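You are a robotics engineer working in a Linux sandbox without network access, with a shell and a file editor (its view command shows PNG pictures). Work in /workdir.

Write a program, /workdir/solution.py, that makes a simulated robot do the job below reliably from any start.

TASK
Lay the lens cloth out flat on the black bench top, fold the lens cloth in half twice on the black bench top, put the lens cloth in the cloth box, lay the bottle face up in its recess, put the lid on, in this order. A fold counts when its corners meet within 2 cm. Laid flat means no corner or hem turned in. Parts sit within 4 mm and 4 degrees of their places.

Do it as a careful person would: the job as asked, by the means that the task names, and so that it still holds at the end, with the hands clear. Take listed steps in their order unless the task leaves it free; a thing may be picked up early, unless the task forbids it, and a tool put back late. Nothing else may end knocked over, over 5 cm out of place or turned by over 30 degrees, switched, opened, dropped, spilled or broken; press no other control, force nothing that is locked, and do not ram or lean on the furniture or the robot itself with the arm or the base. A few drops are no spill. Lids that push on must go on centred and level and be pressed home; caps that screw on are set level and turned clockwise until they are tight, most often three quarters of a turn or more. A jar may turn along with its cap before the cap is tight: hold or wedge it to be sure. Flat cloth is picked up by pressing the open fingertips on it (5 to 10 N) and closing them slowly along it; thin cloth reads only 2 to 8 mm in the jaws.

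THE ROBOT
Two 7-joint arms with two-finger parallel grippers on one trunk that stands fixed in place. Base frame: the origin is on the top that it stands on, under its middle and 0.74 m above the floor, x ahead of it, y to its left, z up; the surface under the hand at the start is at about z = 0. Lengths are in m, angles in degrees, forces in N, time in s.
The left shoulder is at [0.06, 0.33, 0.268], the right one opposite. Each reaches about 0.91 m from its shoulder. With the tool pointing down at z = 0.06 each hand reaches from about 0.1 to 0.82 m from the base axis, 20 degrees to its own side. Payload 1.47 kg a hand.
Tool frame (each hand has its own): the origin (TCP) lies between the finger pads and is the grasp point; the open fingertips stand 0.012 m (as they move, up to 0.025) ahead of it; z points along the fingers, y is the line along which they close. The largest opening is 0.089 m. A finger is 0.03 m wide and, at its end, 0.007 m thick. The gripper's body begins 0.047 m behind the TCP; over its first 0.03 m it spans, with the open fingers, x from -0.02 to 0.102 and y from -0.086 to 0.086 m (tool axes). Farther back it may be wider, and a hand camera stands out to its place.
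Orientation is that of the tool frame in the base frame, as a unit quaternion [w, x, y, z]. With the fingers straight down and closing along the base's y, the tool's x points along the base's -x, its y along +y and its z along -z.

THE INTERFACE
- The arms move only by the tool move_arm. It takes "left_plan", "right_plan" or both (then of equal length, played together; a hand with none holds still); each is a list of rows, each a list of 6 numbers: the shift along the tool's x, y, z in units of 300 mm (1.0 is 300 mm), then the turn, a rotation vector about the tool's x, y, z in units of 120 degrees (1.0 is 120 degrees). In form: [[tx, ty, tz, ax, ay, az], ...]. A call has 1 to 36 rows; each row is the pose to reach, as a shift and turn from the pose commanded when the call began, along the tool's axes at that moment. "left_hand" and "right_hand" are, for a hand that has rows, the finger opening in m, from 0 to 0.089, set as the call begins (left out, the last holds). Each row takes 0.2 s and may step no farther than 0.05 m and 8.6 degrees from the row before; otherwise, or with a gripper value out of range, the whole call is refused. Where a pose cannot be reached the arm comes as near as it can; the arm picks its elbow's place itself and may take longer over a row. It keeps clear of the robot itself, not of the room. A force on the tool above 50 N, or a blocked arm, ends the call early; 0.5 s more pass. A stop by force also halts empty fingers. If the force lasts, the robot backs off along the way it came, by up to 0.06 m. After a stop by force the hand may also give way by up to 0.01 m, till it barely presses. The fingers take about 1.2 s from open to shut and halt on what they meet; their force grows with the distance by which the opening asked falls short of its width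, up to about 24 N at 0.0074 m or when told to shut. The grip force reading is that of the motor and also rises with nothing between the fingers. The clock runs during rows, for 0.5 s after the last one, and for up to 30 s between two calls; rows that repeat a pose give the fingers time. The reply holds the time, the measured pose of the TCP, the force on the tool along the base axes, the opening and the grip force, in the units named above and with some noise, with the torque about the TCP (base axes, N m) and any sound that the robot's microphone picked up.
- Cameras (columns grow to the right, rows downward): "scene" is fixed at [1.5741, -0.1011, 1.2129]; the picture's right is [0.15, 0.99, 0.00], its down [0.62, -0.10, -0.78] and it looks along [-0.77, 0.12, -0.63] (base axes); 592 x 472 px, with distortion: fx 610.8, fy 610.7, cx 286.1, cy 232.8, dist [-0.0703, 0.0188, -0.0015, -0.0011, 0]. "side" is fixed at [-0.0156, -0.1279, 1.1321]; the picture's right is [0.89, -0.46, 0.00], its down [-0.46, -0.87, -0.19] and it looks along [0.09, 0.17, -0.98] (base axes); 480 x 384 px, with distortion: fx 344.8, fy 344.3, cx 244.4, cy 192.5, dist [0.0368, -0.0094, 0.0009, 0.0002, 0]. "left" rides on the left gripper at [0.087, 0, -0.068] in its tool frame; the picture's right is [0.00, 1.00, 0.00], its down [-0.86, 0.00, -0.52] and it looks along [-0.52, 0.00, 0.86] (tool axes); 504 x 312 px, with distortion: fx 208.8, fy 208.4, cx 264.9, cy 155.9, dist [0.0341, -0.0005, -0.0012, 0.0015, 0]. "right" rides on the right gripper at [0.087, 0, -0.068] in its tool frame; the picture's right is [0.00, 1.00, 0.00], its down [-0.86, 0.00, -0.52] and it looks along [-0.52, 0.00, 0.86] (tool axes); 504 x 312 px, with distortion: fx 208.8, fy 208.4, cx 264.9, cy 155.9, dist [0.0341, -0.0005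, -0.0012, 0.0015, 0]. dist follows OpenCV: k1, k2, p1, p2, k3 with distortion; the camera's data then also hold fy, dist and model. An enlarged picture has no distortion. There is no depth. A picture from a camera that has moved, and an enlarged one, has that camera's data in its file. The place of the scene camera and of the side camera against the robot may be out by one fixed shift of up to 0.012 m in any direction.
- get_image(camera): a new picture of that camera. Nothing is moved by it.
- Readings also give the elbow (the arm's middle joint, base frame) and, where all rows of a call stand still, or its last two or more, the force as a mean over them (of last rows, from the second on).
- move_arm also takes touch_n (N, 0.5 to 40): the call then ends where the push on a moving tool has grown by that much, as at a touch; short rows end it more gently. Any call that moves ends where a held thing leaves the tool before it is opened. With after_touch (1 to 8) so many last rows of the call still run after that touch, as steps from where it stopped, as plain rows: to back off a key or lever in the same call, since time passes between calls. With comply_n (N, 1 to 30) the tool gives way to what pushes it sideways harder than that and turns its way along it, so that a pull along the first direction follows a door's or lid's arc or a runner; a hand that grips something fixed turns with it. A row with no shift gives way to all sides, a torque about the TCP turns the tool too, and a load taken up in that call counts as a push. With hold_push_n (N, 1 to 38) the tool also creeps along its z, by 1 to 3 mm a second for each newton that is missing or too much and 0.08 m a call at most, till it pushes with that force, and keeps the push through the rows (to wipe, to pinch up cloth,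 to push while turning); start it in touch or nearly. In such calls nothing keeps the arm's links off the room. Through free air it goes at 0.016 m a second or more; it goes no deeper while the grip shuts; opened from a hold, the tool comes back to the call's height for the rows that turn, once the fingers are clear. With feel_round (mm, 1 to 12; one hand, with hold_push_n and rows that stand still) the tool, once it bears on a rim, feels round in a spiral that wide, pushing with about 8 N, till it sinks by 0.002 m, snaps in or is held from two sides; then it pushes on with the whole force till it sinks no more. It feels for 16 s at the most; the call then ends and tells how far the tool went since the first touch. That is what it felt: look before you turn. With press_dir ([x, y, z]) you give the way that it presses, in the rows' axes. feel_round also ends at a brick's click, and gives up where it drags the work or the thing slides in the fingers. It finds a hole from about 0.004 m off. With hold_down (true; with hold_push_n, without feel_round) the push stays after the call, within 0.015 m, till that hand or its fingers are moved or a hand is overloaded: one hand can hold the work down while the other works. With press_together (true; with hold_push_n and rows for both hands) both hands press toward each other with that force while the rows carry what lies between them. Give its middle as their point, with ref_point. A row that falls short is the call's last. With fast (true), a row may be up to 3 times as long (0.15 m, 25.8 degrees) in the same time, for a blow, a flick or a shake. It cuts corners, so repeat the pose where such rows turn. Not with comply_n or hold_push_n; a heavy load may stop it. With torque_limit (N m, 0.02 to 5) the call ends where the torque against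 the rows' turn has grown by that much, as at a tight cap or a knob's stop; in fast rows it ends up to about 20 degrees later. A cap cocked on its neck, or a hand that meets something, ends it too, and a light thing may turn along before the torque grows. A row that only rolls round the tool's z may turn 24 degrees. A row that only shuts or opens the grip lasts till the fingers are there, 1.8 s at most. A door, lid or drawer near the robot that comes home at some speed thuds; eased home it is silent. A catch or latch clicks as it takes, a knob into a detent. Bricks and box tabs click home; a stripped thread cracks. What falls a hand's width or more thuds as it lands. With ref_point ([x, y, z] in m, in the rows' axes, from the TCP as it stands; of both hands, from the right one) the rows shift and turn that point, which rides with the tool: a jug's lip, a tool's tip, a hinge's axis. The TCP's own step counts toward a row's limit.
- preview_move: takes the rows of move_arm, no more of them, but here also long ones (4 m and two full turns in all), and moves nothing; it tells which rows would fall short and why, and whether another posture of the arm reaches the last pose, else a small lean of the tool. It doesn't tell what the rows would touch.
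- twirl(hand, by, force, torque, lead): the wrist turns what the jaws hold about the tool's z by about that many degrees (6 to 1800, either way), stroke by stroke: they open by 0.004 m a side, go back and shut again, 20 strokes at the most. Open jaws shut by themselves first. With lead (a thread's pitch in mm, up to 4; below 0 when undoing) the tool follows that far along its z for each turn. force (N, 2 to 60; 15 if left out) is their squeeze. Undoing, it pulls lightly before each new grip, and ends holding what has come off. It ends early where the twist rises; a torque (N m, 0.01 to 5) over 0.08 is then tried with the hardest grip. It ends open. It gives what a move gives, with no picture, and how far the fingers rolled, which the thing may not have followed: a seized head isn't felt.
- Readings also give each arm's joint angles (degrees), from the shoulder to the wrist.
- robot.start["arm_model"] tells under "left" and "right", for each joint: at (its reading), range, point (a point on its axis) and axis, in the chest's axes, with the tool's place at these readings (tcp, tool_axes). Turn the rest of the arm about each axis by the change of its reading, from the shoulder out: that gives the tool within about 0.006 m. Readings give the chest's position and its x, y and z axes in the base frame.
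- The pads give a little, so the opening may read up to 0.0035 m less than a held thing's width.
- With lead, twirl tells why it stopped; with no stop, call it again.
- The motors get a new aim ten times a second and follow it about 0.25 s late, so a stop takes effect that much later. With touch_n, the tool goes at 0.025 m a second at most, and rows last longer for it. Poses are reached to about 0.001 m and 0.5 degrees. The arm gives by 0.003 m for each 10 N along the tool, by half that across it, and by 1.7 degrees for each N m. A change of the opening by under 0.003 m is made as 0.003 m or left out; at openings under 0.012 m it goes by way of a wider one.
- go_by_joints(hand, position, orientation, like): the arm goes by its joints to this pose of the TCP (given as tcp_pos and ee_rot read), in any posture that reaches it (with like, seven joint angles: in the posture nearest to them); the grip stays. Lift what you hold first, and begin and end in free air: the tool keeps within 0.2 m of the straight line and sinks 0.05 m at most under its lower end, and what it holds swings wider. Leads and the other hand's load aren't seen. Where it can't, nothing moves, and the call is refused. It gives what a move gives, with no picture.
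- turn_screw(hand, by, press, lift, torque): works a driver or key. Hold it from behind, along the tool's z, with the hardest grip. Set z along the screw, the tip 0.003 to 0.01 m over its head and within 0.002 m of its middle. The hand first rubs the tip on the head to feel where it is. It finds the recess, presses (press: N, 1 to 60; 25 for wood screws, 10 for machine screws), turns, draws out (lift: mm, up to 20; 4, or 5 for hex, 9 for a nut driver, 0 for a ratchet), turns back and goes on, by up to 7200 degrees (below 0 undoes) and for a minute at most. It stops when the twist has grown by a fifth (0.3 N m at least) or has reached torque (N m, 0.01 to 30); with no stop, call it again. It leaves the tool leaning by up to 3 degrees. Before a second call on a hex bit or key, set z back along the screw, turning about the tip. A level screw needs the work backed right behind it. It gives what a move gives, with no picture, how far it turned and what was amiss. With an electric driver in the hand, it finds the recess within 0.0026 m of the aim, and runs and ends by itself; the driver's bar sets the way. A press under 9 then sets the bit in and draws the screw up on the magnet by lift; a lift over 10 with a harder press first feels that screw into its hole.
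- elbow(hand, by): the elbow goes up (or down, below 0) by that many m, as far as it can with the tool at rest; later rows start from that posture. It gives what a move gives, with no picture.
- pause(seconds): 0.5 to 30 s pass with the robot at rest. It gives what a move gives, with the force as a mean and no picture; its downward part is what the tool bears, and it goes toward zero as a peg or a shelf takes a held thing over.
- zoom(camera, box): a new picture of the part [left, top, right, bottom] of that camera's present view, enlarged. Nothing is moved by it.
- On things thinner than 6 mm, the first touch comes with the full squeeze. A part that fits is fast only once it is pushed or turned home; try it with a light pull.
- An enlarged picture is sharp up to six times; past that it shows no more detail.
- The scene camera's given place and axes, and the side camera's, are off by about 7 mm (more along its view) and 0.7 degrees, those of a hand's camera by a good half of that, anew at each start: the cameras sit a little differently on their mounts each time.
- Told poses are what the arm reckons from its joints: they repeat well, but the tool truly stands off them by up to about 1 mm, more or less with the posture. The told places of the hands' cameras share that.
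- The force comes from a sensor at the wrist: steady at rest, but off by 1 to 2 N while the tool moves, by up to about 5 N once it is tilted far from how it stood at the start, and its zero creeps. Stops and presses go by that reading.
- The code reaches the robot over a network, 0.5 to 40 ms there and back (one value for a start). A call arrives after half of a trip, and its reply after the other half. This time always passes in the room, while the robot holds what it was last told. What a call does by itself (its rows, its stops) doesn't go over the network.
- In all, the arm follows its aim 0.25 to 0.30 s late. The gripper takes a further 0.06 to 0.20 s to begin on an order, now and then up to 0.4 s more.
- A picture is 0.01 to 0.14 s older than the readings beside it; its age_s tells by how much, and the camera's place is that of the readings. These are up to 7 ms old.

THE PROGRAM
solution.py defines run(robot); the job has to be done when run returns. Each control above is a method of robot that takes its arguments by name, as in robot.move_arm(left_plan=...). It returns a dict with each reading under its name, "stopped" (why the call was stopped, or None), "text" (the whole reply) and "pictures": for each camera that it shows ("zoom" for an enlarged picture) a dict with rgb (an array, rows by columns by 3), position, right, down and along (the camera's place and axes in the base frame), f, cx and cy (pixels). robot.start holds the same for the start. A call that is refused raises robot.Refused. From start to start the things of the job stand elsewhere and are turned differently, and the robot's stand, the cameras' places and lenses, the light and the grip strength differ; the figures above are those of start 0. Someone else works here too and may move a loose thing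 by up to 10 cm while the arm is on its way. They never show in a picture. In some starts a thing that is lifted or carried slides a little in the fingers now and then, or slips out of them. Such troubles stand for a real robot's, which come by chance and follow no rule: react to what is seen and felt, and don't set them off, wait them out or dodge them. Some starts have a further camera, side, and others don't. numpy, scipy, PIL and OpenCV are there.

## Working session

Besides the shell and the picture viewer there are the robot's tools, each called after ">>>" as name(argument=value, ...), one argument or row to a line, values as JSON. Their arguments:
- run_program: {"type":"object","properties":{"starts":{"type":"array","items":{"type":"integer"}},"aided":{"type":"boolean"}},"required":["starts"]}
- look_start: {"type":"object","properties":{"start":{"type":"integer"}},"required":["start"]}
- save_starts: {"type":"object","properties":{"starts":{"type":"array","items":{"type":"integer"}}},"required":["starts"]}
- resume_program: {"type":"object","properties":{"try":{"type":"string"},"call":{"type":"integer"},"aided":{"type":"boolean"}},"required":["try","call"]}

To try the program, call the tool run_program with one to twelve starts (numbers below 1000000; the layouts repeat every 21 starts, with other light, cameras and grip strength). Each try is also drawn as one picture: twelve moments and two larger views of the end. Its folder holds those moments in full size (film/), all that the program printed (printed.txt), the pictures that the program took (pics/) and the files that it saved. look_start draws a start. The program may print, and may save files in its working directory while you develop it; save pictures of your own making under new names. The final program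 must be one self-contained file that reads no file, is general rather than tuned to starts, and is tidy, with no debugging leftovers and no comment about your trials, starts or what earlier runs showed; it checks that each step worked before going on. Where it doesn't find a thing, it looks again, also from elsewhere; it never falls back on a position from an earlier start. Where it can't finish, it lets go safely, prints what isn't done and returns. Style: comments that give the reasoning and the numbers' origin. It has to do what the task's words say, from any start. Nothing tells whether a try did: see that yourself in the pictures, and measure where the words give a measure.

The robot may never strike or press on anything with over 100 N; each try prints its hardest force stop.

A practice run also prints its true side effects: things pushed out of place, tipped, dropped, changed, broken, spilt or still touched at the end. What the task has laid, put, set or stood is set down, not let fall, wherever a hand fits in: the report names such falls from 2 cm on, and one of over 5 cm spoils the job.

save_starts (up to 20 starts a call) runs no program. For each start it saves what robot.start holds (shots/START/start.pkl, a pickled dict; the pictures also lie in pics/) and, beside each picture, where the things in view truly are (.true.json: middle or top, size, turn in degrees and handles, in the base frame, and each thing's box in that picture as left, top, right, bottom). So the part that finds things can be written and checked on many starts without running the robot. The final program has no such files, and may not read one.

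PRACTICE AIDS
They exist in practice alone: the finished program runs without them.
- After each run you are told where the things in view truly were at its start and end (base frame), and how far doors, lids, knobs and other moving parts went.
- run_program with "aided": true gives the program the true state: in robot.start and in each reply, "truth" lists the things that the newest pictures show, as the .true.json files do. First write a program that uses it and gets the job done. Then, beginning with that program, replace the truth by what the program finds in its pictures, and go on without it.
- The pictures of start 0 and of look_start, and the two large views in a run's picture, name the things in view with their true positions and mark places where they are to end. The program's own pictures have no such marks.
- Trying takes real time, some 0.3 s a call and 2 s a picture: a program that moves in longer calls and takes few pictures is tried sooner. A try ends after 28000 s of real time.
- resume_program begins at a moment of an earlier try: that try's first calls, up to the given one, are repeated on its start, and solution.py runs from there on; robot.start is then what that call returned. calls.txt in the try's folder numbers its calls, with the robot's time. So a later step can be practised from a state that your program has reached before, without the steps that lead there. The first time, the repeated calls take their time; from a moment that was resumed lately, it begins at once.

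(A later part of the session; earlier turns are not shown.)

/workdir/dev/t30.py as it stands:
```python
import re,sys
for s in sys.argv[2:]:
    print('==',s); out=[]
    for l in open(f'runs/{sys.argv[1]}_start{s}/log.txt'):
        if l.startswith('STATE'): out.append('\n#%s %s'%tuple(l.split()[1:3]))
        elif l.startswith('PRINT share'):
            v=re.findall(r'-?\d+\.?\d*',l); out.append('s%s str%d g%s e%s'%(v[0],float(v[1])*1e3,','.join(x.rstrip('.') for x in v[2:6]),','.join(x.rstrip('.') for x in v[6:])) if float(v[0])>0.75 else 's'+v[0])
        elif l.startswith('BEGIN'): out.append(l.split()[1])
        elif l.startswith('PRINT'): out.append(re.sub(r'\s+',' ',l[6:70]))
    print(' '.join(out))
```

>>> run_program(
  starts=[54,55,56,57,58,59,60,61,62,63,64,65],
  aided=true,
)

```text
start 54: the program ran to its end; ended at 625 s after 372 calls; force stops 0; side effects: none; picture: runs/062_start54/film.png
truly, at the start (base frame, m): lens cloth middle [0.295, 0.148, 0.021], its own corners [[0.333, 0.085, 0.001], [0.269, 0.143, 0.001], [0.212, 0.264, 0.001], [0.267, 0.136, 0.031]], 18% lying open; black bench top top [0.165, 0.13, 0.0], turned 90.0 degrees; cloth box top [0.343, 0.48, 0.004], turned 90.0 degrees; cleaner bottle middle [0.118, -0.164, 0.014], turned -64.0 degrees; box lid middle [0.352, -0.137, 0.019], turned -176.0 degrees; cloth box middle [0.305, 0.48, 0.025], turned 90.0 degrees
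truly, at the end (base frame, m): lens cloth middle [0.336, 0.486, 0.013], its own corners [[0.419, 0.544, 0.02], [0.417, 0.543, 0.018], [0.417, 0.555, 0.018], [0.414, 0.545, 0.023]], 25% lying open; black bench top top [0.165, 0.13, 0.0], turned 90.0 degrees; cloth box top [0.342, 0.48, 0.004], turned 90.0 degrees; cleaner bottle middle [0.203, 0.481, 0.018], turned -90.0 degrees; box lid middle [0.305, 0.481, 0.061], turned -90.0 degrees; cloth box middle [0.304, 0.48, 0.025], turned 90.0 degrees; red tape gun middle [0.302, -0.743, 0.029], turned -175.0 degrees
moving the bottle: the bottle is not in the fingers | unfurl#63 way 1 -70 | spread#124 draw#162 tend#171 first_fold#179 TRUE miss 0.022 | second_fold#200 TRUE miss 0.014 | stow#234 TRUE miss 0.012 | pack_bottle#263 placing the bottle: the left arm has no room that way | close_box#334 DONE 372 625.2 |

start 55: the program ran to its end; ended at 777 s after 445 calls; force stops 0; side effects: none; picture: runs/062_start55/film.png
truly, at the start (base frame, m): lens cloth middle [0.237, -0.118, 0.02], its own corners [[0.249, -0.2, 0.001], [0.221, -0.121, 0.001], [0.251, 0.019, 0.001], [0.206, -0.124, 0.045]], 17% lying open; black bench top top [0.165, -0.07, 0.0], turned 90.0 degrees; cloth box top [0.343, 0.28, 0.004], turned 90.0 degrees; cleaner bottle middle [0.163, -0.485, 0.014], turned -74.0 degrees; box lid middle [0.381, -0.435, 0.019], turned 10.0 degrees; cloth box middle [0.305, 0.28, 0.025], turned 90.0 degrees; red tape gun middle [0.302, -0.943, 0.029], turned -175.0 degrees
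truly, at the end (base frame, m): lens cloth middle [0.331, 0.291, 0.009], its own corners [[0.421, 0.344, 0.016], [0.415, 0.353, 0.009], [0.42, 0.355, 0.008], [0.409, 0.345, 0.019]], 26% lying open; black bench top top [0.165, -0.07, 0.0], turned 90.0 degrees; cloth box top [0.345, 0.279, 0.004], turned 90.0 degrees; cleaner bottle middle [0.207, 0.28, 0.018], turned -90.0 degrees; box lid middle [0.307, 0.279, 0.061], turned 90.0 degrees; cloth box middle [0.307, 0.279, 0.025], turned 90.0 degrees; yellow test lead middle [0.373, 0.686, 0.003]; yellow lead plug middle [0.253, 0.664, 0.006], turned 90.0 degrees; yellow lead plug middle [0.253, 0.708, 0.006], turned 90.0 degrees; white test lead middle [0.373, 0.796, 0.003]; white lead plug middle [0.253, 0.774, 0.006], turned 90.0 degrees
unfurl#34 way 1 -70 | spread#136 draw#171 draw#182 draw#193 tend#204 way 1 8 | spread#214 draw#250 tend#261 tease#263 tend#278 first_fold#286 TRUE miss 0.009 | second_fold#307 TRUE miss 0.016 | stow#341 TRUE miss 0.019 | pack_bottle#370 close_box#407 DONE 445 777.3 |

start 56: the program ran to its end; ended at 1302 s after 792 calls; force stops 0; side effects: none; picture: runs/062_start56/film.png
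truly, at the start (base frame, m): lens cloth middle [0.254, 0.035, 0.023], its own corners [[0.308, -0.017, 0.001], [0.246, 0.016, 0.001], [0.186, 0.137, 0.002], [0.216, 0.011, 0.029]], 19% lying open; black bench top top [0.165, 0.03, 0.0], turned 90.0 degrees; cloth box top [0.343, 0.38, 0.004], turned 90.0 degrees; cleaner bottle middle [0.072, -0.174, 0.014], turned -77.0 degrees; box lid middle [0.343, -0.341, 0.019], turned -178.0 degrees; cloth box middle [0.305, 0.38, 0.025], turned 90.0 degrees
truly, at the end (base frame, m): lens cloth middle [0.409, 0.046, -0.004], its own corners [[0.536, 0.196, -0.043], [0.531, -0.097, -0.04], [0.256, -0.113, 0.002], [0.26, 0.198, 0.01]], 86% lying open; black bench top top [0.165, 0.03, 0.0], turned 90.0 degrees; cloth box top [0.343, 0.38, 0.004], turned 90.0 degrees; cleaner bottle middle [0.072, -0.174, 0.014], turned -77.0 degrees; box lid middle [0.385, -0.345, 0.019], turned -90.0 degrees; cloth box middle [0.305, 0.38, 0.025], turned 90.0 degrees; yellow test lead middle [0.373, 0.786, 0.003]
unfurl#48 unfurl#175 way 1 -86 | spread#236 draw#272 way 1 -96 | spread#282 draw#317 way 1 -1 | spread#327 draw#363 way 1 -2 | spread#373 draw#410 draw#419 tend#429 tease#433 knead#445 draw#456 way 1 1 | spread#467 draw#504 draw#513 tend#523 tease#531 tend#540 tease#546 knead#555 draw#566 draw#576 tend#586 way 1 4 | spread#595 draw#632 draw#641 tend#651 tease#655 tease#664 knead#673 tend#684 tease#688 laying the cloth flat: it found no way there; nothing moved | tend#701 tease#703 knead#714 knead#725 draw#736 tend#746 way 1 -1 | spread#755 EXC SystemError('cap')

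start 57: the program ran to its end; ended at 1300 s after 742 calls; force stops 0; side effects: lens cloth is still touched; picture: runs/062_start57/film.png
truly, at the start (base frame, m): lens cloth middle [0.271, -0.127, 0.022], its own corners [[0.307, -0.19, 0.001], [0.241, -0.146, 0.002], [0.194, -0.008, 0.001], [0.288, -0.141, 0.06]], 18% lying open; black bench top top [0.165, -0.17, 0.0], turned 90.0 degrees; cloth box top [0.343, 0.18, 0.004], turned 90.0 degrees; cleaner bottle middle [0.08, -0.563, 0.014], turned 59.0 degrees; box lid middle [0.298, -0.513, 0.019], turned 4.0 degrees; cloth box middle [0.305, 0.18, 0.025], turned 90.0 degrees
truly, at the end (base frame, m): lens cloth middle [0.481, -0.039, 0.251], its own corners [[0.48, 0.026, 0.108], [0.361, 0.081, 0.295], [0.464, -0.111, 0.14], [0.609, -0.115, 0.298]], 36% lying open; black bench top top [0.165, -0.17, 0.0], turned 90.0 degrees; cloth box top [0.343, 0.18, 0.004], turned 90.0 degrees; cleaner bottle middle [0.08, -0.563, 0.014], turned 59.0 degrees; box lid middle [0.297, -0.524, 0.019], turned 2.0 degrees; cloth box middle [0.305, 0.18, 0.025], turned 90.0 degrees
unfurl#34 unfurl#99 way 1 -10 | spread#201 draw#237 tend#248 knead#251 tease#264 tend#275 first_fold#283 TRUE miss 0.007 | second_fold#302 TRUE miss 0.012 | stow#336 folding the cloth: stopped in row 2 (right hand): the held thing left the tool; the commanded pose is now the measured one | unfurl#355 unfurl#457 way -1 33 | spread#556 unfurl#592 unfurl#651 EXC SystemError('cap')

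start 58: the program ran to its end; ended at 1304 s after 769 calls; force stops 0; side effects: lens cloth is still touched; picture: runs/062_start58/film.png
truly, at the start (base frame, m): lens cloth middle [0.227, 0.089, 0.022], its own corners [[0.247, 0.023, 0.001], [0.227, 0.114, 0.001], [0.167, 0.225, 0.001], [0.266, 0.088, 0.053]], 19% lying open; black bench top top [0.165, 0.03, 0.0], turned 90.0 degrees; cloth box top [0.343, 0.38, 0.004], turned 90.0 degrees; cleaner bottle middle [0.132, -0.2, 0.014], turned -172.0 degrees; box lid middle [0.335, -0.243, 0.019], turned 176.0 degrees; cloth box middle [0.305, 0.38, 0.025], turned 90.0 degrees
truly, at the end (base frame, m): lens cloth middle [0.413, 0.028, 0.002], its own corners [[0.543, 0.167, 0.005], [0.532, -0.094, -0.005], [0.26, -0.127, 0.001], [0.279, 0.158, 0.016]], 93% lying open; black bench top top [0.165, 0.03, 0.0], turned 90.0 degrees; cloth box top [0.343, 0.38, 0.004], turned 90.0 degrees; cleaner bottle middle [0.088, -0.17, 0.014], turned -100.0 degrees; box lid middle [0.385, -0.348, 0.019], turned 90.0 degrees; cloth box middle [0.305, 0.38, 0.025], turned 90.0 degrees
unfurl#67 taking the cloth: the left arm has no room that way | way -1 97 | spread#200 draw#233 way 1 1 | spread#243 draw#281 tend#290 tease#296 tend#308 tease#312 tend#325 first_fold#333 TRUE miss 0.010 | second_fold#354 folding the cloth: not all layers are in the fingers | draw#406 way -1 89 | spread#418 unfurl#453 way 1 -19 | spread#547 draw#583 way 1 -6 | spread#594 draw#632 unfurl#642 way 1 -86 | spread#739 EXC SystemError('cap')

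start 59: the program ran to its end; ended at 1300 s after 902 calls; force stops 0; side effects: none; picture: runs/062_start59/film.png
truly, at the start (base frame, m): lens cloth middle [0.188, 0.131, 0.021], its own corners [[0.239, 0.078, 0.001], [0.166, 0.123, 0.004], [0.113, 0.243, 0.001], [0.158, 0.118, 0.039]], 18% lying open; black bench top top [0.165, 0.13, 0.0], turned 90.0 degrees; cloth box top [0.343, 0.48, 0.004], turned 90.0 degrees; cleaner bottle middle [0.002, -0.137, 0.014], turned 74.0 degrees; box lid middle [0.287, -0.149, 0.019], turned -173.0 degrees; cloth box middle [0.305, 0.48, 0.025], turned 90.0 degrees
truly, at the end (base frame, m): lens cloth middle [0.359, 0.059, 0.001], its own corners [[0.492, -0.117, 0.001], [0.535, 0.185, 0.01], [0.227, 0.235, 0.009], [0.186, -0.071, 0.001]], 100% lying open; black bench top top [0.165, 0.13, 0.0], turned 90.0 degrees; cloth box top [0.343, 0.48, 0.004], turned 90.0 degrees; cleaner bottle middle [0.002, -0.137, 0.014], turned 74.0 degrees; box lid middle [0.386, -0.347, 0.019], turned -90.0 degrees; cloth box middle [0.305, 0.48, 0.025], turned 90.0 degrees
#399 laying the cloth flat: it found no way there; nothing moved | tend#403 laying the cloth flat: it found no way there; nothing moved | tend#407 laying the cloth flat: it found no way there; nothing moved | tend#411 laying the cloth flat: it found no way there; nothing moved | tend#415 laying the cloth flat: it found no way there; nothing moved | tend#419 laying the cloth flat: it found no way there; nothing moved | tend#423 laying the cloth flat: it found no way there; nothing moved | tend#427 laying the cloth flat: it found no way there; nothing moved | tend#431 laying the cloth flat: it found no way there; nothing moved | tend#435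 tease#441 laying the cloth flat: it found no way there; nothing moved | tend#453 laying the cloth flat: it found no way there; nothing moved | tend#457 tease#463 laying the cloth flat: it found no way there; nothing moved | tend#476 tease#482 laying the cloth flat: it found no way there; nothing moved | tend#495 tease#501 laying the cloth flat: it found no way there; nothing moved | tend#514 tease#520 laying the cloth flat: it found no way there; nothing moved | tend#533 laying the cloth flat: it found no way there; nothing moved | tend#537 laying the cloth flat: it found no way there; nothing moved | tend#541 laying the cloth flat: it found no way there; nothing moved | tend#545 tease#551 laying the cloth flat: it found no way there; nothing moved | tend#564 tease#570 laying the cloth flat: it found no way there; nothing moved | tend#583 tease#589 laying the cloth flat: it found no way there; nothing moved | tend#602 tease#608 laying the cloth flat: it found no way there; nothing moved | tend#621 tease#627 laying the cloth flat: it found no way there; nothing moved | tend#640 tease#646 laying the cloth flat: it found no way there; nothing moved | tend#659 tease#665 laying the cloth flat: it found no way there; nothing moved | tend#678 tease#684 laying the cloth flat: it found no way there; nothing moved | tend#697 tease#703 laying the cloth flat: it found no way there; nothing moved | tend#716 tease#722 laying the cloth flat: it found no way there; nothing moved | tend#735 tease#741 laying the cloth flat: it found no way there; nothing moved | tend#754 tease#760 laying the cloth flat: it found no way there; nothing moved | tend#773 tease#779 laying the cloth flat: it found no way there; nothing moved | tend#792 tease#798 laying the cloth flat: it found no way there; nothing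 moved | tend#811 tease#817 EXC SystemError('cap')

start 60: the program ran to its end; ended at 1301 s after 734 calls; force stops 0; side effects: none; picture: runs/062_start60/film.png
truly, at the start (base frame, m): lens cloth middle [0.24, -0.124, 0.023], its own corners [[0.287, -0.181, 0.001], [0.214, -0.128, 0.003], [0.146, -0.018, 0.001], [0.293, -0.092, 0.005]], 21% lying open; black bench top top [0.165, -0.17, 0.0], turned 90.0 degrees; cloth box top [0.343, 0.18, 0.004], turned 90.0 degrees; cleaner bottle middle [0.119, -0.55, 0.014], turned -118.0 degrees; box lid middle [0.33, -0.578, 0.019], turned 156.0 degrees; cloth box middle [0.305, 0.18, 0.025], turned 90.0 degrees; red tape gun middle [0.301, -1.043, 0.029], turned -175.0 degrees
truly, at the end (base frame, m): lens cloth middle [0.331, 0.18, 0.009], its own corners [[0.412, 0.248, 0.007], [0.412, 0.232, 0.016], [0.415, 0.24, 0.02], [0.409, 0.256, 0.009]], 27% lying open; black bench top top [0.165, -0.17, 0.0], turned 90.0 degrees; cloth box top [0.343, 0.18, 0.004], turned 90.0 degrees; cleaner bottle middle [0.143, -0.504, 0.014], turned -118.0 degrees; box lid middle [0.33, -0.578, 0.019], turned 156.0 degrees; yellow test lead middle [0.373, 0.586, 0.003]; yellow lead plug middle [0.253, 0.564, 0.006], turned 90.0 degrees; yellow lead plug middle [0.253, 0.608, 0.006], turned 90.0 degrees; white test lead middle [0.373, 0.696, 0.003]; white lead plug middle [0.253, 0.674, 0.006], turned 90.0 degrees; cloth box middle [0.305, 0.18, 0.025], turned 90.0 degrees; white lead plug middle [0.253, 0.718, 0.006], turned 90.0 degrees
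unfurl#31 way 1 70 | spread#120 draw#157 draw#168 draw#179 draw#190 tend#201 tease#205 tend#220 first_fold#229 TRUE miss 0.013 | second_fold#250 TRUE miss 0.013 | stow#284 folding the cloth: not all layers are in the fingers | draw#328 unfurl#339 unfurl#437 way -1 -93 | spread#502 draw#540 tend#551 way -1 -91 | spread#561 draw#599 tend#610 tease#620 tend#629 first_fold#639 TRUE miss 0.012 | second_fold#660 TRUE miss 0.016 | stow#694 TRUE miss 0.025 | pack_bottle#723 moving the bottle: the bottle is not in the fingers | EXC SystemError('cap')

start 61: the program ran to its end; ended at 1303 s after 788 calls; force stops 0; side effects: none; picture: runs/062_start61/film.png
truly, at the start (base frame, m): lens cloth middle [0.311, 0.031, 0.017], its own corners [[0.355, -0.031, 0.001], [0.276, 0.034, 0.003], [0.219, 0.134, 0.001], [0.371, 0.099, 0.001]], 22% lying open; black bench top top [0.165, 0.03, 0.0], turned 90.0 degrees; cloth box top [0.343, 0.38, 0.004], turned 90.0 degrees; cleaner bottle middle [0.076, -0.133, 0.014], turned -148.0 degrees; box lid middle [0.282, -0.42, 0.019], turned 90.0 degrees; cloth box middle [0.305, 0.38, 0.025], turned 90.0 degrees
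truly, at the end (base frame, m): lens cloth middle [0.342, 0.045, 0.002], its own corners [[0.179, -0.103, 0.001], [0.21, 0.2, 0.011], [0.507, 0.186, 0.001], [0.489, -0.116, 0.001]], 99% lying open; black bench top top [0.165, 0.03, 0.0], turned 90.0 degrees; cloth box top [0.343, 0.382, 0.004], turned 90.0 degrees; cleaner bottle middle [0.076, -0.133, 0.014], turned -148.0 degrees; box lid middle [0.282, -0.42, 0.019], turned 90.0 degrees; cloth box middle [0.305, 0.382, 0.025], turned 90.0 degrees
unfurl#35 way 1 -81 | spread#132 draw#167 tend#176 tease#182 tend#193 tease#199 tend#210 first_fold#218 TRUE miss 0.021 | second_fold#239 TRUE miss 0.053 | stow#273 TRUE miss 0.033 | folding the cloth: the fold is not neat | unfurl#308 way 1 -86 | spread#375 draw#410 tend#419 tease#423 tease#434 tend#443 laying the cloth flat: it found no way there; nothing moved | tend#453 tease#461 laying the cloth flat: the right hand fell short of its goal | clearing the right hand: the cloth has slipped | tend#471 laying the cloth flat: it found no way there; nothing moved | tend#481 laying the cloth flat: it found no way there; nothing moved | tend#491 laying the cloth flat: it found no way there; nothing moved | tend#501 laying the cloth flat: it found no way there; nothing moved | tend#511 laying the cloth flat: it found no way there; nothing moved | tend#521 laying the cloth flat: it found no way there; nothing moved | tend#531 laying the cloth flat: it found no way there; nothing moved | tend#541 tease#549 laying the cloth flat: the right hand fell short of its goal | tend#555 laying the cloth flat: it found no way there; nothing moved | tend#565 laying the cloth flat: it found no way there; nothing moved | tend#575 tease#583 laying the cloth flat: the right hand fell short of its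 goal | tend#589 laying the cloth flat: it found no way there; nothing moved | tend#599 tease#607 laying the cloth flat: the right hand fell short of its goal | clearing the right hand: the cloth has slipped | tend#617 laying the cloth flat: it found no way there; nothing moved | tend#627 tease#635 laying the cloth flat: the right hand fell short of its goal | clearing the right hand: the cloth has slipped | tend#645 tease#653 laying the cloth flat: the right hand fell short of its goal | tend#659 laying the cloth flat: it found no way there; nothing moved | tend#669 laying the cloth flat: it found no way there; nothing moved | tend#679 laying the cloth flat: it found no way there; nothing moved | tend#689 tease#697 laying the cloth flat: the right hand fell short of its goal | clearing the right hand: the cloth has slipped | tend#707 laying the cloth flat: it found no way there; nothing moved | tend#717 laying the cloth flat: it found no way there; nothing moved | tend#727 laying the cloth flat: it found no way there; nothing moved | tend#737 laying the cloth flat: it found no way there; nothing moved | tend#747 EXC SystemError('cap')

start 62: the program ran to its end; ended at 935 s after 531 calls; force stops 0; side effects: none; picture: runs/062_start62/film.png
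truly, at the start (base frame, m): lens cloth middle [0.278, -0.141, 0.02], its own corners [[0.316, -0.208, 0.001], [0.248, -0.148, 0.001], [0.176, -0.042, 0.001], [0.247, -0.15, 0.035]], 19% lying open; black bench top top [0.165, -0.17, 0.0], turned 90.0 degrees; cloth box top [0.343, 0.18, 0.004], turned 90.0 degrees; cleaner bottle middle [0.052, -0.566, 0.014], turned 157.0 degrees; box lid middle [0.331, -0.604, 0.019], turned 110.0 degrees; cloth box middle [0.305, 0.18, 0.025], turned 90.0 degrees
truly, at the end (base frame, m): lens cloth middle [0.336, 0.191, 0.009], its own corners [[0.421, 0.26, 0.005], [0.408, 0.247, 0.016], [0.422, 0.25, 0.015], [0.417, 0.257, 0.008]], 26% lying open; black bench top top [0.165, -0.17, 0.0], turned 90.0 degrees; cloth box top [0.343, 0.18, 0.004], turned 90.0 degrees; cleaner bottle middle [0.206, 0.179, 0.018], turned -90.0 degrees; box lid middle [0.306, 0.18, 0.061], turned 90.0 degrees; yellow test lead middle [0.373, 0.586, 0.003]; yellow lead plug middle [0.253, 0.564, 0.006], turned 90.0 degrees; yellow lead plug middle [0.253, 0.608, 0.006], turned 90.0 degrees; white test lead middle [0.373, 0.696, 0.003]; white lead plug middle [0.253, 0.674, 0.006], turned 90.0 degrees; cloth box middle [0.305, 0.18, 0.025], turned 90.0 degrees; white lead plug middle [0.253, 0.718, 0.006], turned 90.0 degrees
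unfurl#35 way -1 -97 | spread#105 draw#140 unfurl#151 way -1 -100 | spread#219 draw#256 way 1 89 | spread#268 draw#305 tend#316 tease#322 tend#333 first_fold#341 TRUE miss 0.017 | second_fold#362 TRUE miss 0.012 | stow#396 TRUE miss 0.021 | pack_bottle#425 placing the bottle: the bottle is not in the fingers | close_box#493 DONE 531 935.1 |

start 63: the program ran to its end; ended at 547 s after 320 calls; force stops 0; side effects: none; picture: runs/062_start63/film.png
truly, at the start (base frame, m): lens cloth middle [0.198, 0.12, 0.018], its own corners [[0.213, 0.042, 0.001], [0.172, 0.126, 0.001], [0.149, 0.259, 0.001], [0.158, 0.145, 0.028]], 19% lying open; black bench top top [0.165, 0.13, 0.0], turned 90.0 degrees; cloth box top [0.343, 0.48, 0.004], turned 90.0 degrees; cleaner bottle middle [0.095, -0.173, 0.014], turned 38.0 degrees; box lid middle [0.348, -0.169, 0.019], turned 165.0 degrees; cloth box middle [0.305, 0.48, 0.025], turned 90.0 degrees
truly, at the end (base frame, m): lens cloth middle [0.335, 0.489, 0.01], its own corners [[0.416, 0.56, 0.005], [0.41, 0.549, 0.015], [0.422, 0.55, 0.013], [0.41, 0.553, 0.007]], 25% lying open; black bench top top [0.165, 0.13, 0.0], turned 90.0 degrees; cloth box top [0.344, 0.481, 0.004], turned 90.0 degrees; cleaner bottle middle [0.206, 0.483, 0.018], turned -91.0 degrees; box lid middle [0.307, 0.482, 0.061], turned 90.0 degrees; cloth box middle [0.306, 0.481, 0.025], turned 90.0 degrees; red tape gun middle [0.302, -0.743, 0.029], turned -175.0 degrees
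unfurl#49 way 1 -85 | spread#107 draw#142 tend#151 first_fold#159 TRUE miss 0.009 | second_fold#180 TRUE miss 0.014 | stow#214 TRUE miss 0.016 | pack_bottle#243 close_box#282 DONE 320 546.9 |

start 64: the program ran to its end; ended at 648 s after 377 calls; force stops 0; side effects: none; picture: runs/062_start64/film.png
truly, at the start (base frame, m): lens cloth middle [0.234, -0.017, 0.021], its own corners [[0.276, -0.08, 0.001], [0.208, -0.026, 0.001], [0.163, 0.104, 0.001], [0.221, -0.018, 0.063]], 18% lying open; black bench top top [0.165, 0.03, 0.0], turned 90.0 degrees; cloth box top [0.343, 0.38, 0.004], turned 90.0 degrees; cleaner bottle middle [0.036, -0.148, 0.014], turned -133.0 degrees; box lid middle [0.333, -0.354, 0.019], turned -161.0 degrees; cloth box middle [0.305, 0.38, 0.025], turned 90.0 degrees
truly, at the end (base frame, m): lens cloth middle [0.33, 0.392, 0.008], its own corners [[0.418, 0.457, 0.007], [0.408, 0.45, 0.018], [0.42, 0.45, 0.008], [0.413, 0.45, 0.008]], 26% lying open; black bench top top [0.165, 0.03, 0.0], turned 90.0 degrees; cloth box top [0.342, 0.381, 0.004], turned 90.0 degrees; cleaner bottle middle [0.203, 0.381, 0.018], turned 90.0 degrees; box lid middle [0.304, 0.382, 0.061], turned -90.0 degrees; cloth box middle [0.304, 0.381, 0.025], turned 90.0 degrees; yellow test lead middle [0.373, 0.786, 0.003]; yellow lead plug middle [0.253, 0.764, 0.006], turned 90.0 degrees
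unfurl#46 way 1 -82 | spread#148 draw#183 tend#192 tease#198 tend#209 first_fold#217 TRUE miss 0.010 | second_fold#238 TRUE miss 0.014 | stow#272 TRUE miss 0.017 | pack_bottle#301 close_box#339 DONE 377 647.6 |

start 65: the program ran to its end; ended at 913 s after 541 calls; force stops 0; side effects: none; picture: runs/062_start65/film.png
truly, at the start (base frame, m): lens cloth middle [0.244, 0.02, 0.02], its own corners [[0.269, -0.047, 0.001], [0.246, 0.034, 0.001], [0.214, 0.162, 0.001], [0.307, 0.047, 0.001]], 20% lying open; black bench top top [0.165, 0.03, 0.0], turned 90.0 degrees; cloth box top [0.343, 0.38, 0.004], turned 90.0 degrees; cleaner bottle middle [0.023, -0.206, 0.014], turned -93.0 degrees; box lid middle [0.332, -0.409, 0.019], turned 87.0 degrees; cloth box middle [0.305, 0.38, 0.025], turned 90.0 degrees
truly, at the end (base frame, m): lens cloth middle [0.331, 0.392, 0.01], its own corners [[0.419, 0.451, 0.009], [0.413, 0.459, 0.005], [0.414, 0.452, 0.013], [0.418, 0.452, 0.011]], 26% lying open; black bench top top [0.165, 0.03, 0.0], turned 90.0 degrees; cloth box top [0.344, 0.382, 0.004], turned 91.0 degrees; cleaner bottle middle [0.205, 0.383, 0.018], turned -89.0 degrees; box lid middle [0.306, 0.381, 0.061], turned 91.0 degrees; cloth box middle [0.306, 0.381, 0.025], turned 91.0 degrees
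unfurl#33 way 1 -67 | spread#98 draw#131 way -1 1 | spread#141 draw#175 way -1 -1 | spread#185 draw#220 way 1 -87 | spread#230 draw#264 way 1 0 | spread#274 draw#307 tend#316 tease#320 tend#334 first_fold#342 TRUE miss 0.015 | second_fold#363 TRUE miss 0.008 | stow#397 TRUE miss 0.010 | pack_bottle#426 placing the bottle: the bottle is not in the fingers | close_box#494 DONE 541 913.3 |
```

```bash
cd /workdir && python3 dev/t30.py 062 54 55 56 57 58 60 62 63 64 65 | cut -c1-330
```

```text
== 54
moving the bottle: the bottle is not in the fingers  
#63 0.18 s0.17 unfurl trail left 0.278  trail right 0.403  diagonal 0.32  
#123 0.46 s0.44 way 1 -70  spread 
#162 0.84 s0.82 str4 g4,5,59,50 e-3,-4,-2,3 draw 
#171 0.97 s0.99 str8 g9,9,7,6 e7,-4,-2,-4 tend corner [0.499 0.202] 7 0  corner [0.177 0.198] 7 0  corner [ 0.197 -0.113] 3 0  corner [ 0.511 -0.109] 6 1  first_fold 
#200 0.52 TRUE miss 0.022  fold [ 0.342 -0.061 0.196] 0.0082 [11. 2. 1. 0.] [ 3. 1. 11 second_fold clamp left 0.0031  clamp right 0.0029  end [ 0.504 -0.061 5.575 0.16 ]  
#234 0.26 TRUE miss 0.014  fold [ 0.425 -0.064 93.89 ] 0.0013 [2. 2. 5. 1.] [6. 7. 3. 1.]  stow clamp left 0.0041  TRUE miss 0.012  fold [ 0.335 0.48 86.35 ] 0.0093 [1. 4. 2. 5.] [ 6. -13. -3. stowed [-0.007 -0. ]  pack_bottle high -0.006  placing the bottle: the left arm has no room that way  high -0.006  high 0.0004  seated [ 
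== 55

#34 0.17 s0.16 unfurl trail left 0.295  trail right 0.301  trail left 0.298  trail right 0.358  diagonal 0.29  
#135 0.48 s0.48 way 1 -70  spread 
#171 0.8 s0.76 str3 g4,3,85,51 e-3,-3,-2,3 draw 
#182 0.97 s0.98 str8 g9,9,7,12 e8,-6,-5,-4 draw 
#193 0.98 s0.99 str7 g9,8,7,8 e6,-5,-2,-3 draw 
#204 0.97 s0.98 str8 g10,9,7,7 e8,-5,-6,-3 tend corner [0.465 0.15 ] 12 6  corner [0.143 0.116] 8 0  corner [ 0.201 -0.188] 2 0  corner [ 0.508 -0.159] 5 0  way 1 8  spread 
#250 0.87 s0.84 str3 g5,3,50,45 e-3,-4,1,4 draw 
#261 0.98 s0.99 str7 g11,8,7,6 e9,-4,-6,-2 tend corner [0.502 0.134] 12 5  tease corner [0.178 0.133] 7 0  corner [ 0.198 -0.177] 3 0  corner [ 0.507 -0.179] 4 0  
#278 0.99 s0.99 str6 g4,8,7,6 e8,-4,-6,-1 tend corner [0.502 0.135] 5 2  corner [0.179 0.133] 7 0  corner [ 0.198 -0.177] 3 0  corner [ 0.507 -0.179] 5 0  first_fold 
#307 0.52 TRUE miss 0.009  fold [ 0.344 -0.057 0.098] 0.0056 [8. 3. 1. 0.] [5. 3. 8. 1.]  second_fold clamp left 0.0032  clamp right 0.0028  end [ 0.496 -0.053 2.751 0.161]  
#341 0.26 TRUE miss 0.016  fold [ 0.419 -0.053 92.466] 0.0034 [3. 3. 4. 5.] [8. 7. 2. 2.]  stow clamp left 0.0043  TRUE miss 0.019  fold [ 0.327 0.289 79.542] 0.0066 [1. 1. 9. 1.] [-1. 6. 6. 3 stowed [-0.017 0.009]  pack_bottle high -0.006  high 0.0  seated [ 0. -0. -180.188] -0.0009019442009877933  close_box high -0.006  high -
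== 56

#48 0.19 s0.18 unfurl trail left 0.276  trail right 0.282  trail left 0.281  trail right 0.358  diagonal 0.31  
#174 0.41 s0.41 unfurl trail left 0.376  trail right 0.388  diagonal 0.32  
#235 0.61 s0.61 way 1 -86  spread 
#272 0.85 s0.83 str15 g2,21,40,57 e-3,-1,1,1 draw 
#281 0.98 s1.00 str14 g21,3,10,2 e4,-1,1,-2 way 1 -96  spread 
#317 0.83 s0.81 str10 g10,2,64,46 e-1,2,-1,-2 draw 
#326 0.99 s1.01 str19 g4,11,2,25 e7,1,2,-0 way 1 -1  spread 
#363 0.8 s0.78 str7 g10,3,73,60 e1,1,-1,-1 draw 
#372 0.99 s1.00 str18 g1,10,4,25 e5,-1,3,-1 way 1 -2  spread 
#410 0.83 s0.81 str6 g9,2,65,43 e-3,2,2,-2 draw 
#419 0.99 s1.01 str12 g3,10,3,16 e6,0,3,0 draw 
#429 0.98 s1.00 str11 g3,10,3,16 e4,-0,4,-2 tend corner [0.483 0.209] 4 6  corner [0.166 0.18 ] 13 7  tease corner [ 0.189 -0.134] 3 0  corner [ 0.506 -0.104] 23 21  knead 
#456 0.99 s1.00 str18 g3,2,25,2 e1,3,2,2 draw 
#466 0.99 s1.01 str17 g2,4,3,24 e5,2,4,1 way 1 1  spread 
#504 0.83 s0.80 str3 g5,3,68,50 e1,1,-2,-1 draw 
#513 0.99 s1.01 str14 g3,4,3,20 e4,-1,3,0 draw 
#523 0.99 s1.01 str14 g2,5,4,20 e4,2,4,-3 tend corner [0.478 0.211] 5 9  corner [0.161 0.181] 8 5  corner [ 0.188 -0.134] 3 0  corner [ 0.504 -0.1 ] 22 11  tease 
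#540 1.0 s1.01 str11 g4,3,16,2 e2,3,4,1 tend corner [0.164 0.175] 7 6  corner [ 0.197 -0.141] 2 0  corner [ 0.513 -0.105] 18 12  tease corner [0.478 0.212] 5 16  knead 
#566 0.97 s0.99 str7 g4,2,19,1 e-2,2,-1,-3 draw 
#576 0.99 s1.01 str11 g1,5,3,16 e3,1,5,-3 draw 
#586 1.0 s1.01 str11 g1,5,3,16 e4,3,4,-3 tend corner [0.475 0.213] 1 1  corner [0.158 0.179] 9 6  corner [ 0.194 -0.137] 3 0  corner [ 0.511 -0.097] 18 12  way 1 4  spread 
#632 0.83 s0.81 str3 g5,2,64,50 e2,1,0,-1 draw 
#641 0.98 s1.00 str13 g3,17,5,5 e3,-3,4,1 draw 
#651 0.99 s1.01 str12 g3,17,5,5 e2,-3,6,2 tend corner [ 0.176 -0.119] 3 0  corner [ 0.493 -0.123] 19 12  tease corner [0.505 0.189] 9 10  tease corner [0.184 0.198] 14 16  knead 
#684 0.99 s1.00 str11 g3,15,3,11 e2,3,2,-2 tend corner [ 0.171 -0.113] 4 2  corner [ 0.488 -0.117] 17 11  tease corner [0.497 0.201] 6 10  laying the cloth flat: it found no way there; nothing moved  
#701 0.99 s1.02 str11 g11,1,15,2 e1,1,5,4 tend corner [0.181 0.198] 16 9  tease corner [ 0.178 -0.118] 2 2  corner [ 0.494 -0.122] 20 18  knead corner [0.5 0.198] 6 17  knead 
#736 0.98 s1.00 str8 g4,1,9,84 e-2,-14,17,81 draw 
#746 0.99 s1.01 str9 g3,13,3,4 e4,-2,4,2 tend corner [ 0.185 -0.118] 3 2  corner [ 0.504 -0.117] 13 2  corner [0.506 0.196] 4 4  corner [0.188 0.199] 8 8  way 1 -1  spread
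== 57

#34 0.18 s0.19 unfurl trail right 0.339  trail left 0.405  diagonal 0.35  
#98 0.49 s0.49 unfurl trail right 0.307  trail left 0.304  trail right 0.345  trail left 0.334  diagonal 0.31  
#200 0.66 s0.67 way 1 -10  spread 
#237 0.88 s0.87 str2 g4,3,37,42 e-0,-1,1,1 draw 
#248 1.0 s1.01 str6 g3,4,8,5 e3,-3,3,-0 tend corner [ 0.185 -0.277] 10 13  knead corner [ 0.503 -0.283] 4 0  corner [0.504 0.029] 14 10  tease corner [0.187 0.038] 5 0  
#275 0.99 s1.01 str3 g3,4,3,4 e-0,3,3,-1 tend corner [ 0.183 -0.282] 3 0  corner [ 0.497 -0.291] 5 3  corner [0.501 0.027] 2 2  corner [0.184 0.033] 4 0  first_fold 
#302 0.5 TRUE miss 0.007  fold [ 0.346 -0.102 -0.037] 0.0057 [9. 3. 1. 1.] [6. 2. 8. 1.]  second_fold clamp left 0.0026  clamp right 0.0026  end [ 0.502 -0.102 2.309 0.159]  
#336 0.27 TRUE miss 0.012  fold [ 0.427 -0.103 91.132] 0.005 [3. 3. 2. 7.] [8. 5. 2. 6.]  stow folding the cloth: stopped in row 2 (right hand): the held thing 
#355 0.27 s0.27 unfurl trail right 0.169  trail left 0.268  trail right 0.393  trail left 0.394  diagonal 0.35  
#456 0.51 s0.52 unfurl trail right 0.258  trail left 0.277  trail right 0.328  trail left 0.349  diagonal 0.32  
#555 0.51 s0.52 way -1 33  spread 
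#592 0.52 s0.54 unfurl trail right 0.338  trail left 0.356  diagonal 0.3  
#650 0.49 s0.51 unfurl trail right 0.288  trail left 0.318  trail right 0.326  trail left 0.337  diagonal 0.3 
== 58

#67 0.19 s0.18 unfurl taking the cloth: the left arm has no room that way  trail left 0.277  trail right 0.329  trail left 0.392  trail right 0.408  diagonal 0.34  
#199 0.42 s0.41 way -1 97  spread 
#233 0.72 s0.67 draw 
#242 0.9 s0.92 str6 g3,10,6,0 e0,-12,-10,-30 way 1 1  spread 
#281 0.87 s0.84 str10 g6,15,47,46 e4,-2,-1,2 draw 
#290 1.0 s1.00 str14 g6,6,19,8 e3,3,5,-2 tend corner [0.502 0.198] 6 1  corner [0.184 0.201] 6 1  corner [ 0.187 -0.117] 22 7  tease corner [ 0.507 -0.116] 7 3  
#308 0.98 s1.01 str5 g6,6,7,6 e5,3,3,0 tend corner [0.185 0.2 ] 6 1  corner [ 0.181 -0.12 ] 10 8  tease corner [ 0.499 -0.124] 7 1  corner [0.5 0.194] 7 2  
#325 0.99 s1.01 str4 g5,4,7,6 e5,3,3,-1 tend corner [0.186 0.201] 5 1  corner [ 0.18 -0.119] 8 9  corner [ 0.498 -0.125] 7 0  corner [0.5 0.193] 6 1  first_fold 
#354 0.5 TRUE miss 0.010  fold [ 0.344 -0.06 179.742] 0.0062 [0. 1. 9. 5.] [7. 3. 7. 5. second_fold clamp left 0.0028  clamp right 0.0112  clamp right 0.002  clamp right 0.002  folding the cloth: not all layers are in the fingers  
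#406 0.5 s0.47 draw 
#417 0.52 s0.52 way -1 89  spread 
#453 0.51 s0.51 unfurl trail left 0.272  trail right 0.286  trail left 0.269  trail right 0.28  diagonal 0.26  
#546 0.25 s0.25 way 1 -19  spread 
#583 0.34 s0.29 draw 
#593 0.51 s0.52 way 1 -6  spread 
#632 0.39 s0.34 draw 
#642 0.53 s0.53 unfurl trail left 0.267  trail right 0.279  trail left 0.288  trail right 0.345  diagonal 0.29  
#738 0.7 s0.72 way 1 -86  spread
== 60

#31 0.21 s0.20 unfurl trail right 0.401  trail left 0.378  diagonal 0.31  
#119 0.45 s0.45 way 1 70  spread 
#157 0.81 s0.79 str3 g2,6,28,87 e-1,2,-11,-3 draw 
#168 0.97 s0.98 str7 g6,10,15,1 e4,-6,-1,-1 draw 
#179 0.98 s0.99 str6 g5,10,6,1 e4,-6,-0,-1 draw 
#190 0.98 s1.00 str6 g5,10,4,1 e4,-7,1,-1 draw 
#201 0.98 s1.00 str6 g5,10,3,1 e4,-7,1,-0 tend corner [ 0.138 -0.257] 8 5  corner [ 0.454 -0.3 ] 10 4  tease corner [0.505 0.004] 2 0  corner [0.192 0.053] 10 11  
#220 0.99 s1.01 str3 g4,5,3,1 e3,-1,-1,1 tend corner [ 0.143 -0.262] 8 5  corner [ 0.458 -0.305] 5 0  corner [0.504 0.006] 2 4  corner [0.193 0.05 ] 7 9  first_fold 
#250 0.51 TRUE miss 0.013  fold [ 0.344 -0.1 180.245] 0.0041 [0. 0. 2. 6.] [7. 1. 8. 1. second_fold clamp left 0.0029  clamp right 0.0029  end [ 0.491 -0.094 2.574 0.161]  
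#284 0.26 TRUE miss 0.013  fold [ 0.412 -0.095 93.327] 0.0015 [2. 2. 2. 2.] [5. 5. 3. 3.]  stow clamp left 0.0036  clamp left 0.0039  clamp left 0.0039  folding the cloth: not all layers are in the fingers  
#328 0.23 s0.22 draw 
#339 0.25 s0.27 unfurl trail right 0.163  trail left 0.252  trail right 0.316  trail left 0.376  diagonal 0.31  
#436 0.59 s0.60 unfurl trail right 0.346  trail left 0.393  diagonal 0.34  
#501 0.63 s0.64 way -1 -93  spread 
#540 0.81 s0.79 str11 g3,16,54,62 e-2,-1,-3,1 draw 
#551 1.0 s1.01 str12 g18,2,4,6 e4,-1,4,0 tend corner [ 0.184 -0.278] 18 0  corner [ 0.503 -0.284] 1 0  corner [0.505 0.03 ] 3 3  corner [0.186 0.037] 6 1  way -1 -91  spread 
#599 0.8 s0.77 str7 g9,10,60,75 e-4,-0,-2,0 draw 
#610 0.99 s1.00 str8 g1,10,10,10 e5,-1,-0,-0 tend corner [0.507 0.039] 1 1  corner [0.186 0.035] 11 4  corner [ 0.196 -0.278] 10 0  corner [ 0.511 -0.275] 11 4  tease 
#629 1.0 s1.01 str7 g1,10,9,9 e5,0,-1,0 tend corner [0.506 0.039] 0 0  corner [0.187 0.035] 11 3  corner [ 0.196 -0.28 ] 10 1  corner [ 0.511 -0.276] 7 0  first_fold 
#660 0.52 TRUE miss 0.012  fold [ 0.346 -0.101 0.219] 0.0055 [1. 8. 0. 0.] [6. 2. 7. 3.]  second_fold clamp left 0.0023  clamp right 0.0036  end [ 0.493 -0.087 4.583 0.162]  
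#694 0.26 TRUE miss 0.016  fold [ 0.411 -0.089 93.579] 0.0027 [2. 2. 4. 1.] [5. 2. 4. 4.]  stow clamp left 0.0044  TRUE miss 0.025  fold [ 0.327 0.178 85.039] 0.0101 [ 1. 1. 12. 6.] [ 1. 4. 16 stowed [-0.017 -0.002]  pack_bottle moving the bottle: the bottle is not in the fingers 
== 62

#35 0.19 s0.18 unfurl trail right 0.275  trail left 0.375  diagonal 0.32  
#104 0.47 s0.46 way -1 -97  spread 
#140 0.5 s0.49 draw 
#151 0.52 s0.51 unfurl trail right 0.394  trail left 0.405  diagonal 0.35  
#218 0.43 s0.42 way -1 -100  spread 
#256 0.74 s0.72 draw 
#267 0.93 s0.93 str13 g9,5,8,19 e-28,2,14,-19 way 1 89  spread 
#305 0.86 s0.84 str4 g0,2,44,46 e-5,-2,-0,2 draw 
#316 0.99 s1.00 str7 g3,4,11,0 e3,-2,2,-2 tend corner [ 0.186 -0.273] 4 3  corner [ 0.503 -0.284] 3 0  corner [0.508 0.028] 12 1  tease corner [0.191 0.04 ] 5 7  
#333 0.99 s1.00 str4 g3,4,6,0 e2,-1,2,-2 tend corner [ 0.186 -0.273] 4 3  corner [ 0.503 -0.284] 3 0  corner [0.508 0.03 ] 7 2  corner [0.191 0.04 ] 6 7  first_fold 
#362 0.51 TRUE miss 0.017  fold [ 0.344 -0.103 0.332] 0.0068 [10. 1. 0. 0.] [8. 1. 5. 3 second_fold clamp left 0.0029  clamp right 0.0029  end [ 0.496 -0.105 1.193 0.159]  
#396 0.27 TRUE miss 0.012  fold [ 0.421 -0.104 90.112] 0.004 [3. 2. 2. 6.] [7. 5. 2. 7.]  stow clamp left 0.0044  TRUE miss 0.021  fold [ 0.333 0.188 174.108] 0.0074 [1. 8. 1. 2.] [ 4. 3. 7. stowed [-0.01 0.008]  pack_bottle high -0.006  placing the bottle: the bottle is not in the fingers  high -0.006  high -0.0  seated [ -0. -
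== 63

#49 0.19 s0.18 unfurl trail left 0.301  trail right 0.397  diagonal 0.31  
#106 0.52 s0.50 way 1 -85  spread 
#142 0.86 s0.83 str4 g2,6,55,47 e-6,-1,-0,1 draw 
#151 0.99 s0.99 str7 g4,3,9,5 e2,-6,3,-3 tend corner [0.499 0.2 ] 6 5  corner [0.182 0.193] 3 2  corner [ 0.193 -0.116] 6 0  corner [ 0.511 -0.111] 5 0  first_fold 
#180 0.53 TRUE miss 0.009  fold [ 0.345 -0.061 0.461] 0.004 [6. 1. 1. 1.] [6. 3. 9. 2.]  second_fold clamp left 0.0028  clamp right 0.0028  end [ 0.504 -0.059 4.032 0.16 ]  
#214 0.27 TRUE miss 0.014  fold [ 0.427 -0.06 2.263] 0.0043 [6. 2. 1. 4.] [6. 6. 6. 3.]  stow clamp left 0.0043  TRUE miss 0.016  fold [ 0.33 0.485 80.338] 0.0058 [2. 3. 5. 4.] [1. 4. 0. 1.]  stowed [-0.012 0.005]  pack_bottle high -0.006  high 0.0002  seated [ -0.001 0. -180.508] 0.000863266019437754  close_box high -0.006  hig
== 64

#46 0.18 s0.17 unfurl trail left 0.302  trail right 0.332  trail left 0.331  trail right 0.399  diagonal 0.33  
#147 0.48 s0.48 way 1 -82  spread 
#183 0.86 s0.83 str2 g2,3,51,49 e-5,-1,-0,1 draw 
#192 0.99 s1.00 str8 g4,3,11,4 e3,-3,1,-2 tend corner [ 0.19 -0.114] 5 2  corner [ 0.508 -0.115] 5 3  corner [0.502 0.197] 13 4  tease corner [0.185 0.198] 3 0  
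#209 1.0 s1.00 str4 g4,3,5,4 e3,-3,2,-3 tend corner [ 0.19 -0.115] 5 2  corner [ 0.507 -0.115] 4 3  corner [0.502 0.198] 5 3  corner [0.185 0.198] 3 0  first_fold 
#238 0.5 TRUE miss 0.010  fold [ 0.346 -0.058 0.036] 0.0056 [8. 1. 1. 1.] [6. 2. 9. 4.]  second_fold clamp left 0.003  clamp right 0.003  end [ 0.498 -0.059 2.389 0.159]  
#272 0.27 TRUE miss 0.014  fold [ 0.422 -0.058 90.354] 0.0044 [2. 2. 2. 7.] [8. 5. 3. 4.]  stow clamp left 0.0044  TRUE miss 0.017  fold [ 0.328 0.388 170.65 ] 0.0032 [2. 4. 2. 1.] [3. 1. 4. 0. stowed [-0.014 0.008]  pack_bottle high -0.006  high -0.0002  seated [-0.001 0.001 -0.051] 0.0006175267534676539  close_box high -0.006 
== 65

#33 0.2 s0.18 unfurl trail left 0.322  trail right 0.394  diagonal 0.34  
#97 0.45 s0.43 way 1 -67  spread 
#131 0.76 s0.72 draw 
#140 0.87 s0.87 str6 g4,2,5,8 e-2,-39,-3,-33 way -1 1  spread 
#175 0.8 s0.77 str10 g4,2,66,75 e3,3,1,-4 draw 
#184 0.85 s0.87 str6 g5,4,6,9 e2,-35,-0,-49 way -1 -1  spread 
#220 0.85 s0.84 str6 g5,5,53,54 e5,6,1,-4 draw 
#229 0.86 s0.87 str5 g6,7,5,8 e4,-33,-1,-49 way 1 -87  spread 
#264 0.77 s0.73 draw 
#273 0.89 s0.89 str6 g5,8,2,7 e4,-38,6,-33 way 1 0  spread 
#307 0.85 s0.81 str8 g9,11,38,46 e11,6,-42,-1 draw 
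#316 1.0 s1.01 str6 g5,9,5,2 e6,2,2,-5 tend corner [0.504 0.202] 4 0  corner [0.183 0.197] 12 8  tease corner [ 0.188 -0.12 ] 4 0  corner [ 0.505 -0.109] 2 0  
#334 1.0 s1.01 str4 g6,3,5,2 e6,5,1,-2 tend corner [0.502 0.205] 4 0  corner [0.181 0.201] 7 8  corner [ 0.188 -0.119] 3 0  corner [ 0.504 -0.109] 0 0  first_fold 
#363 0.51 TRUE miss 0.015  fold [ 0.345 -0.06 0.125] 0.0037 [5. 3. 0. 0.] [5. 3. 8. 3.]  second_fold clamp left 0.0029  clamp right 0.0024  end [ 0.493 -0.042 4.863 0.162]  
#397 0.26 TRUE miss 0.008  fold [ 0.409 -0.041 91.151] 0.0022 [2. 3. 4. 3.] [5. 5. 7. 5.]  stow clamp left 0.0043  TRUE miss 0.010  fold [ 0.325 0.386 171.232] 0.0025 [1. 2. 3. 1.] [-13. 3.  stowed [-0.018 0.006]  pack_bottle high -0.006  placing the bottle: the bottle is not in the fingers  high -0.006  high 0.0002  seated [ -0
```

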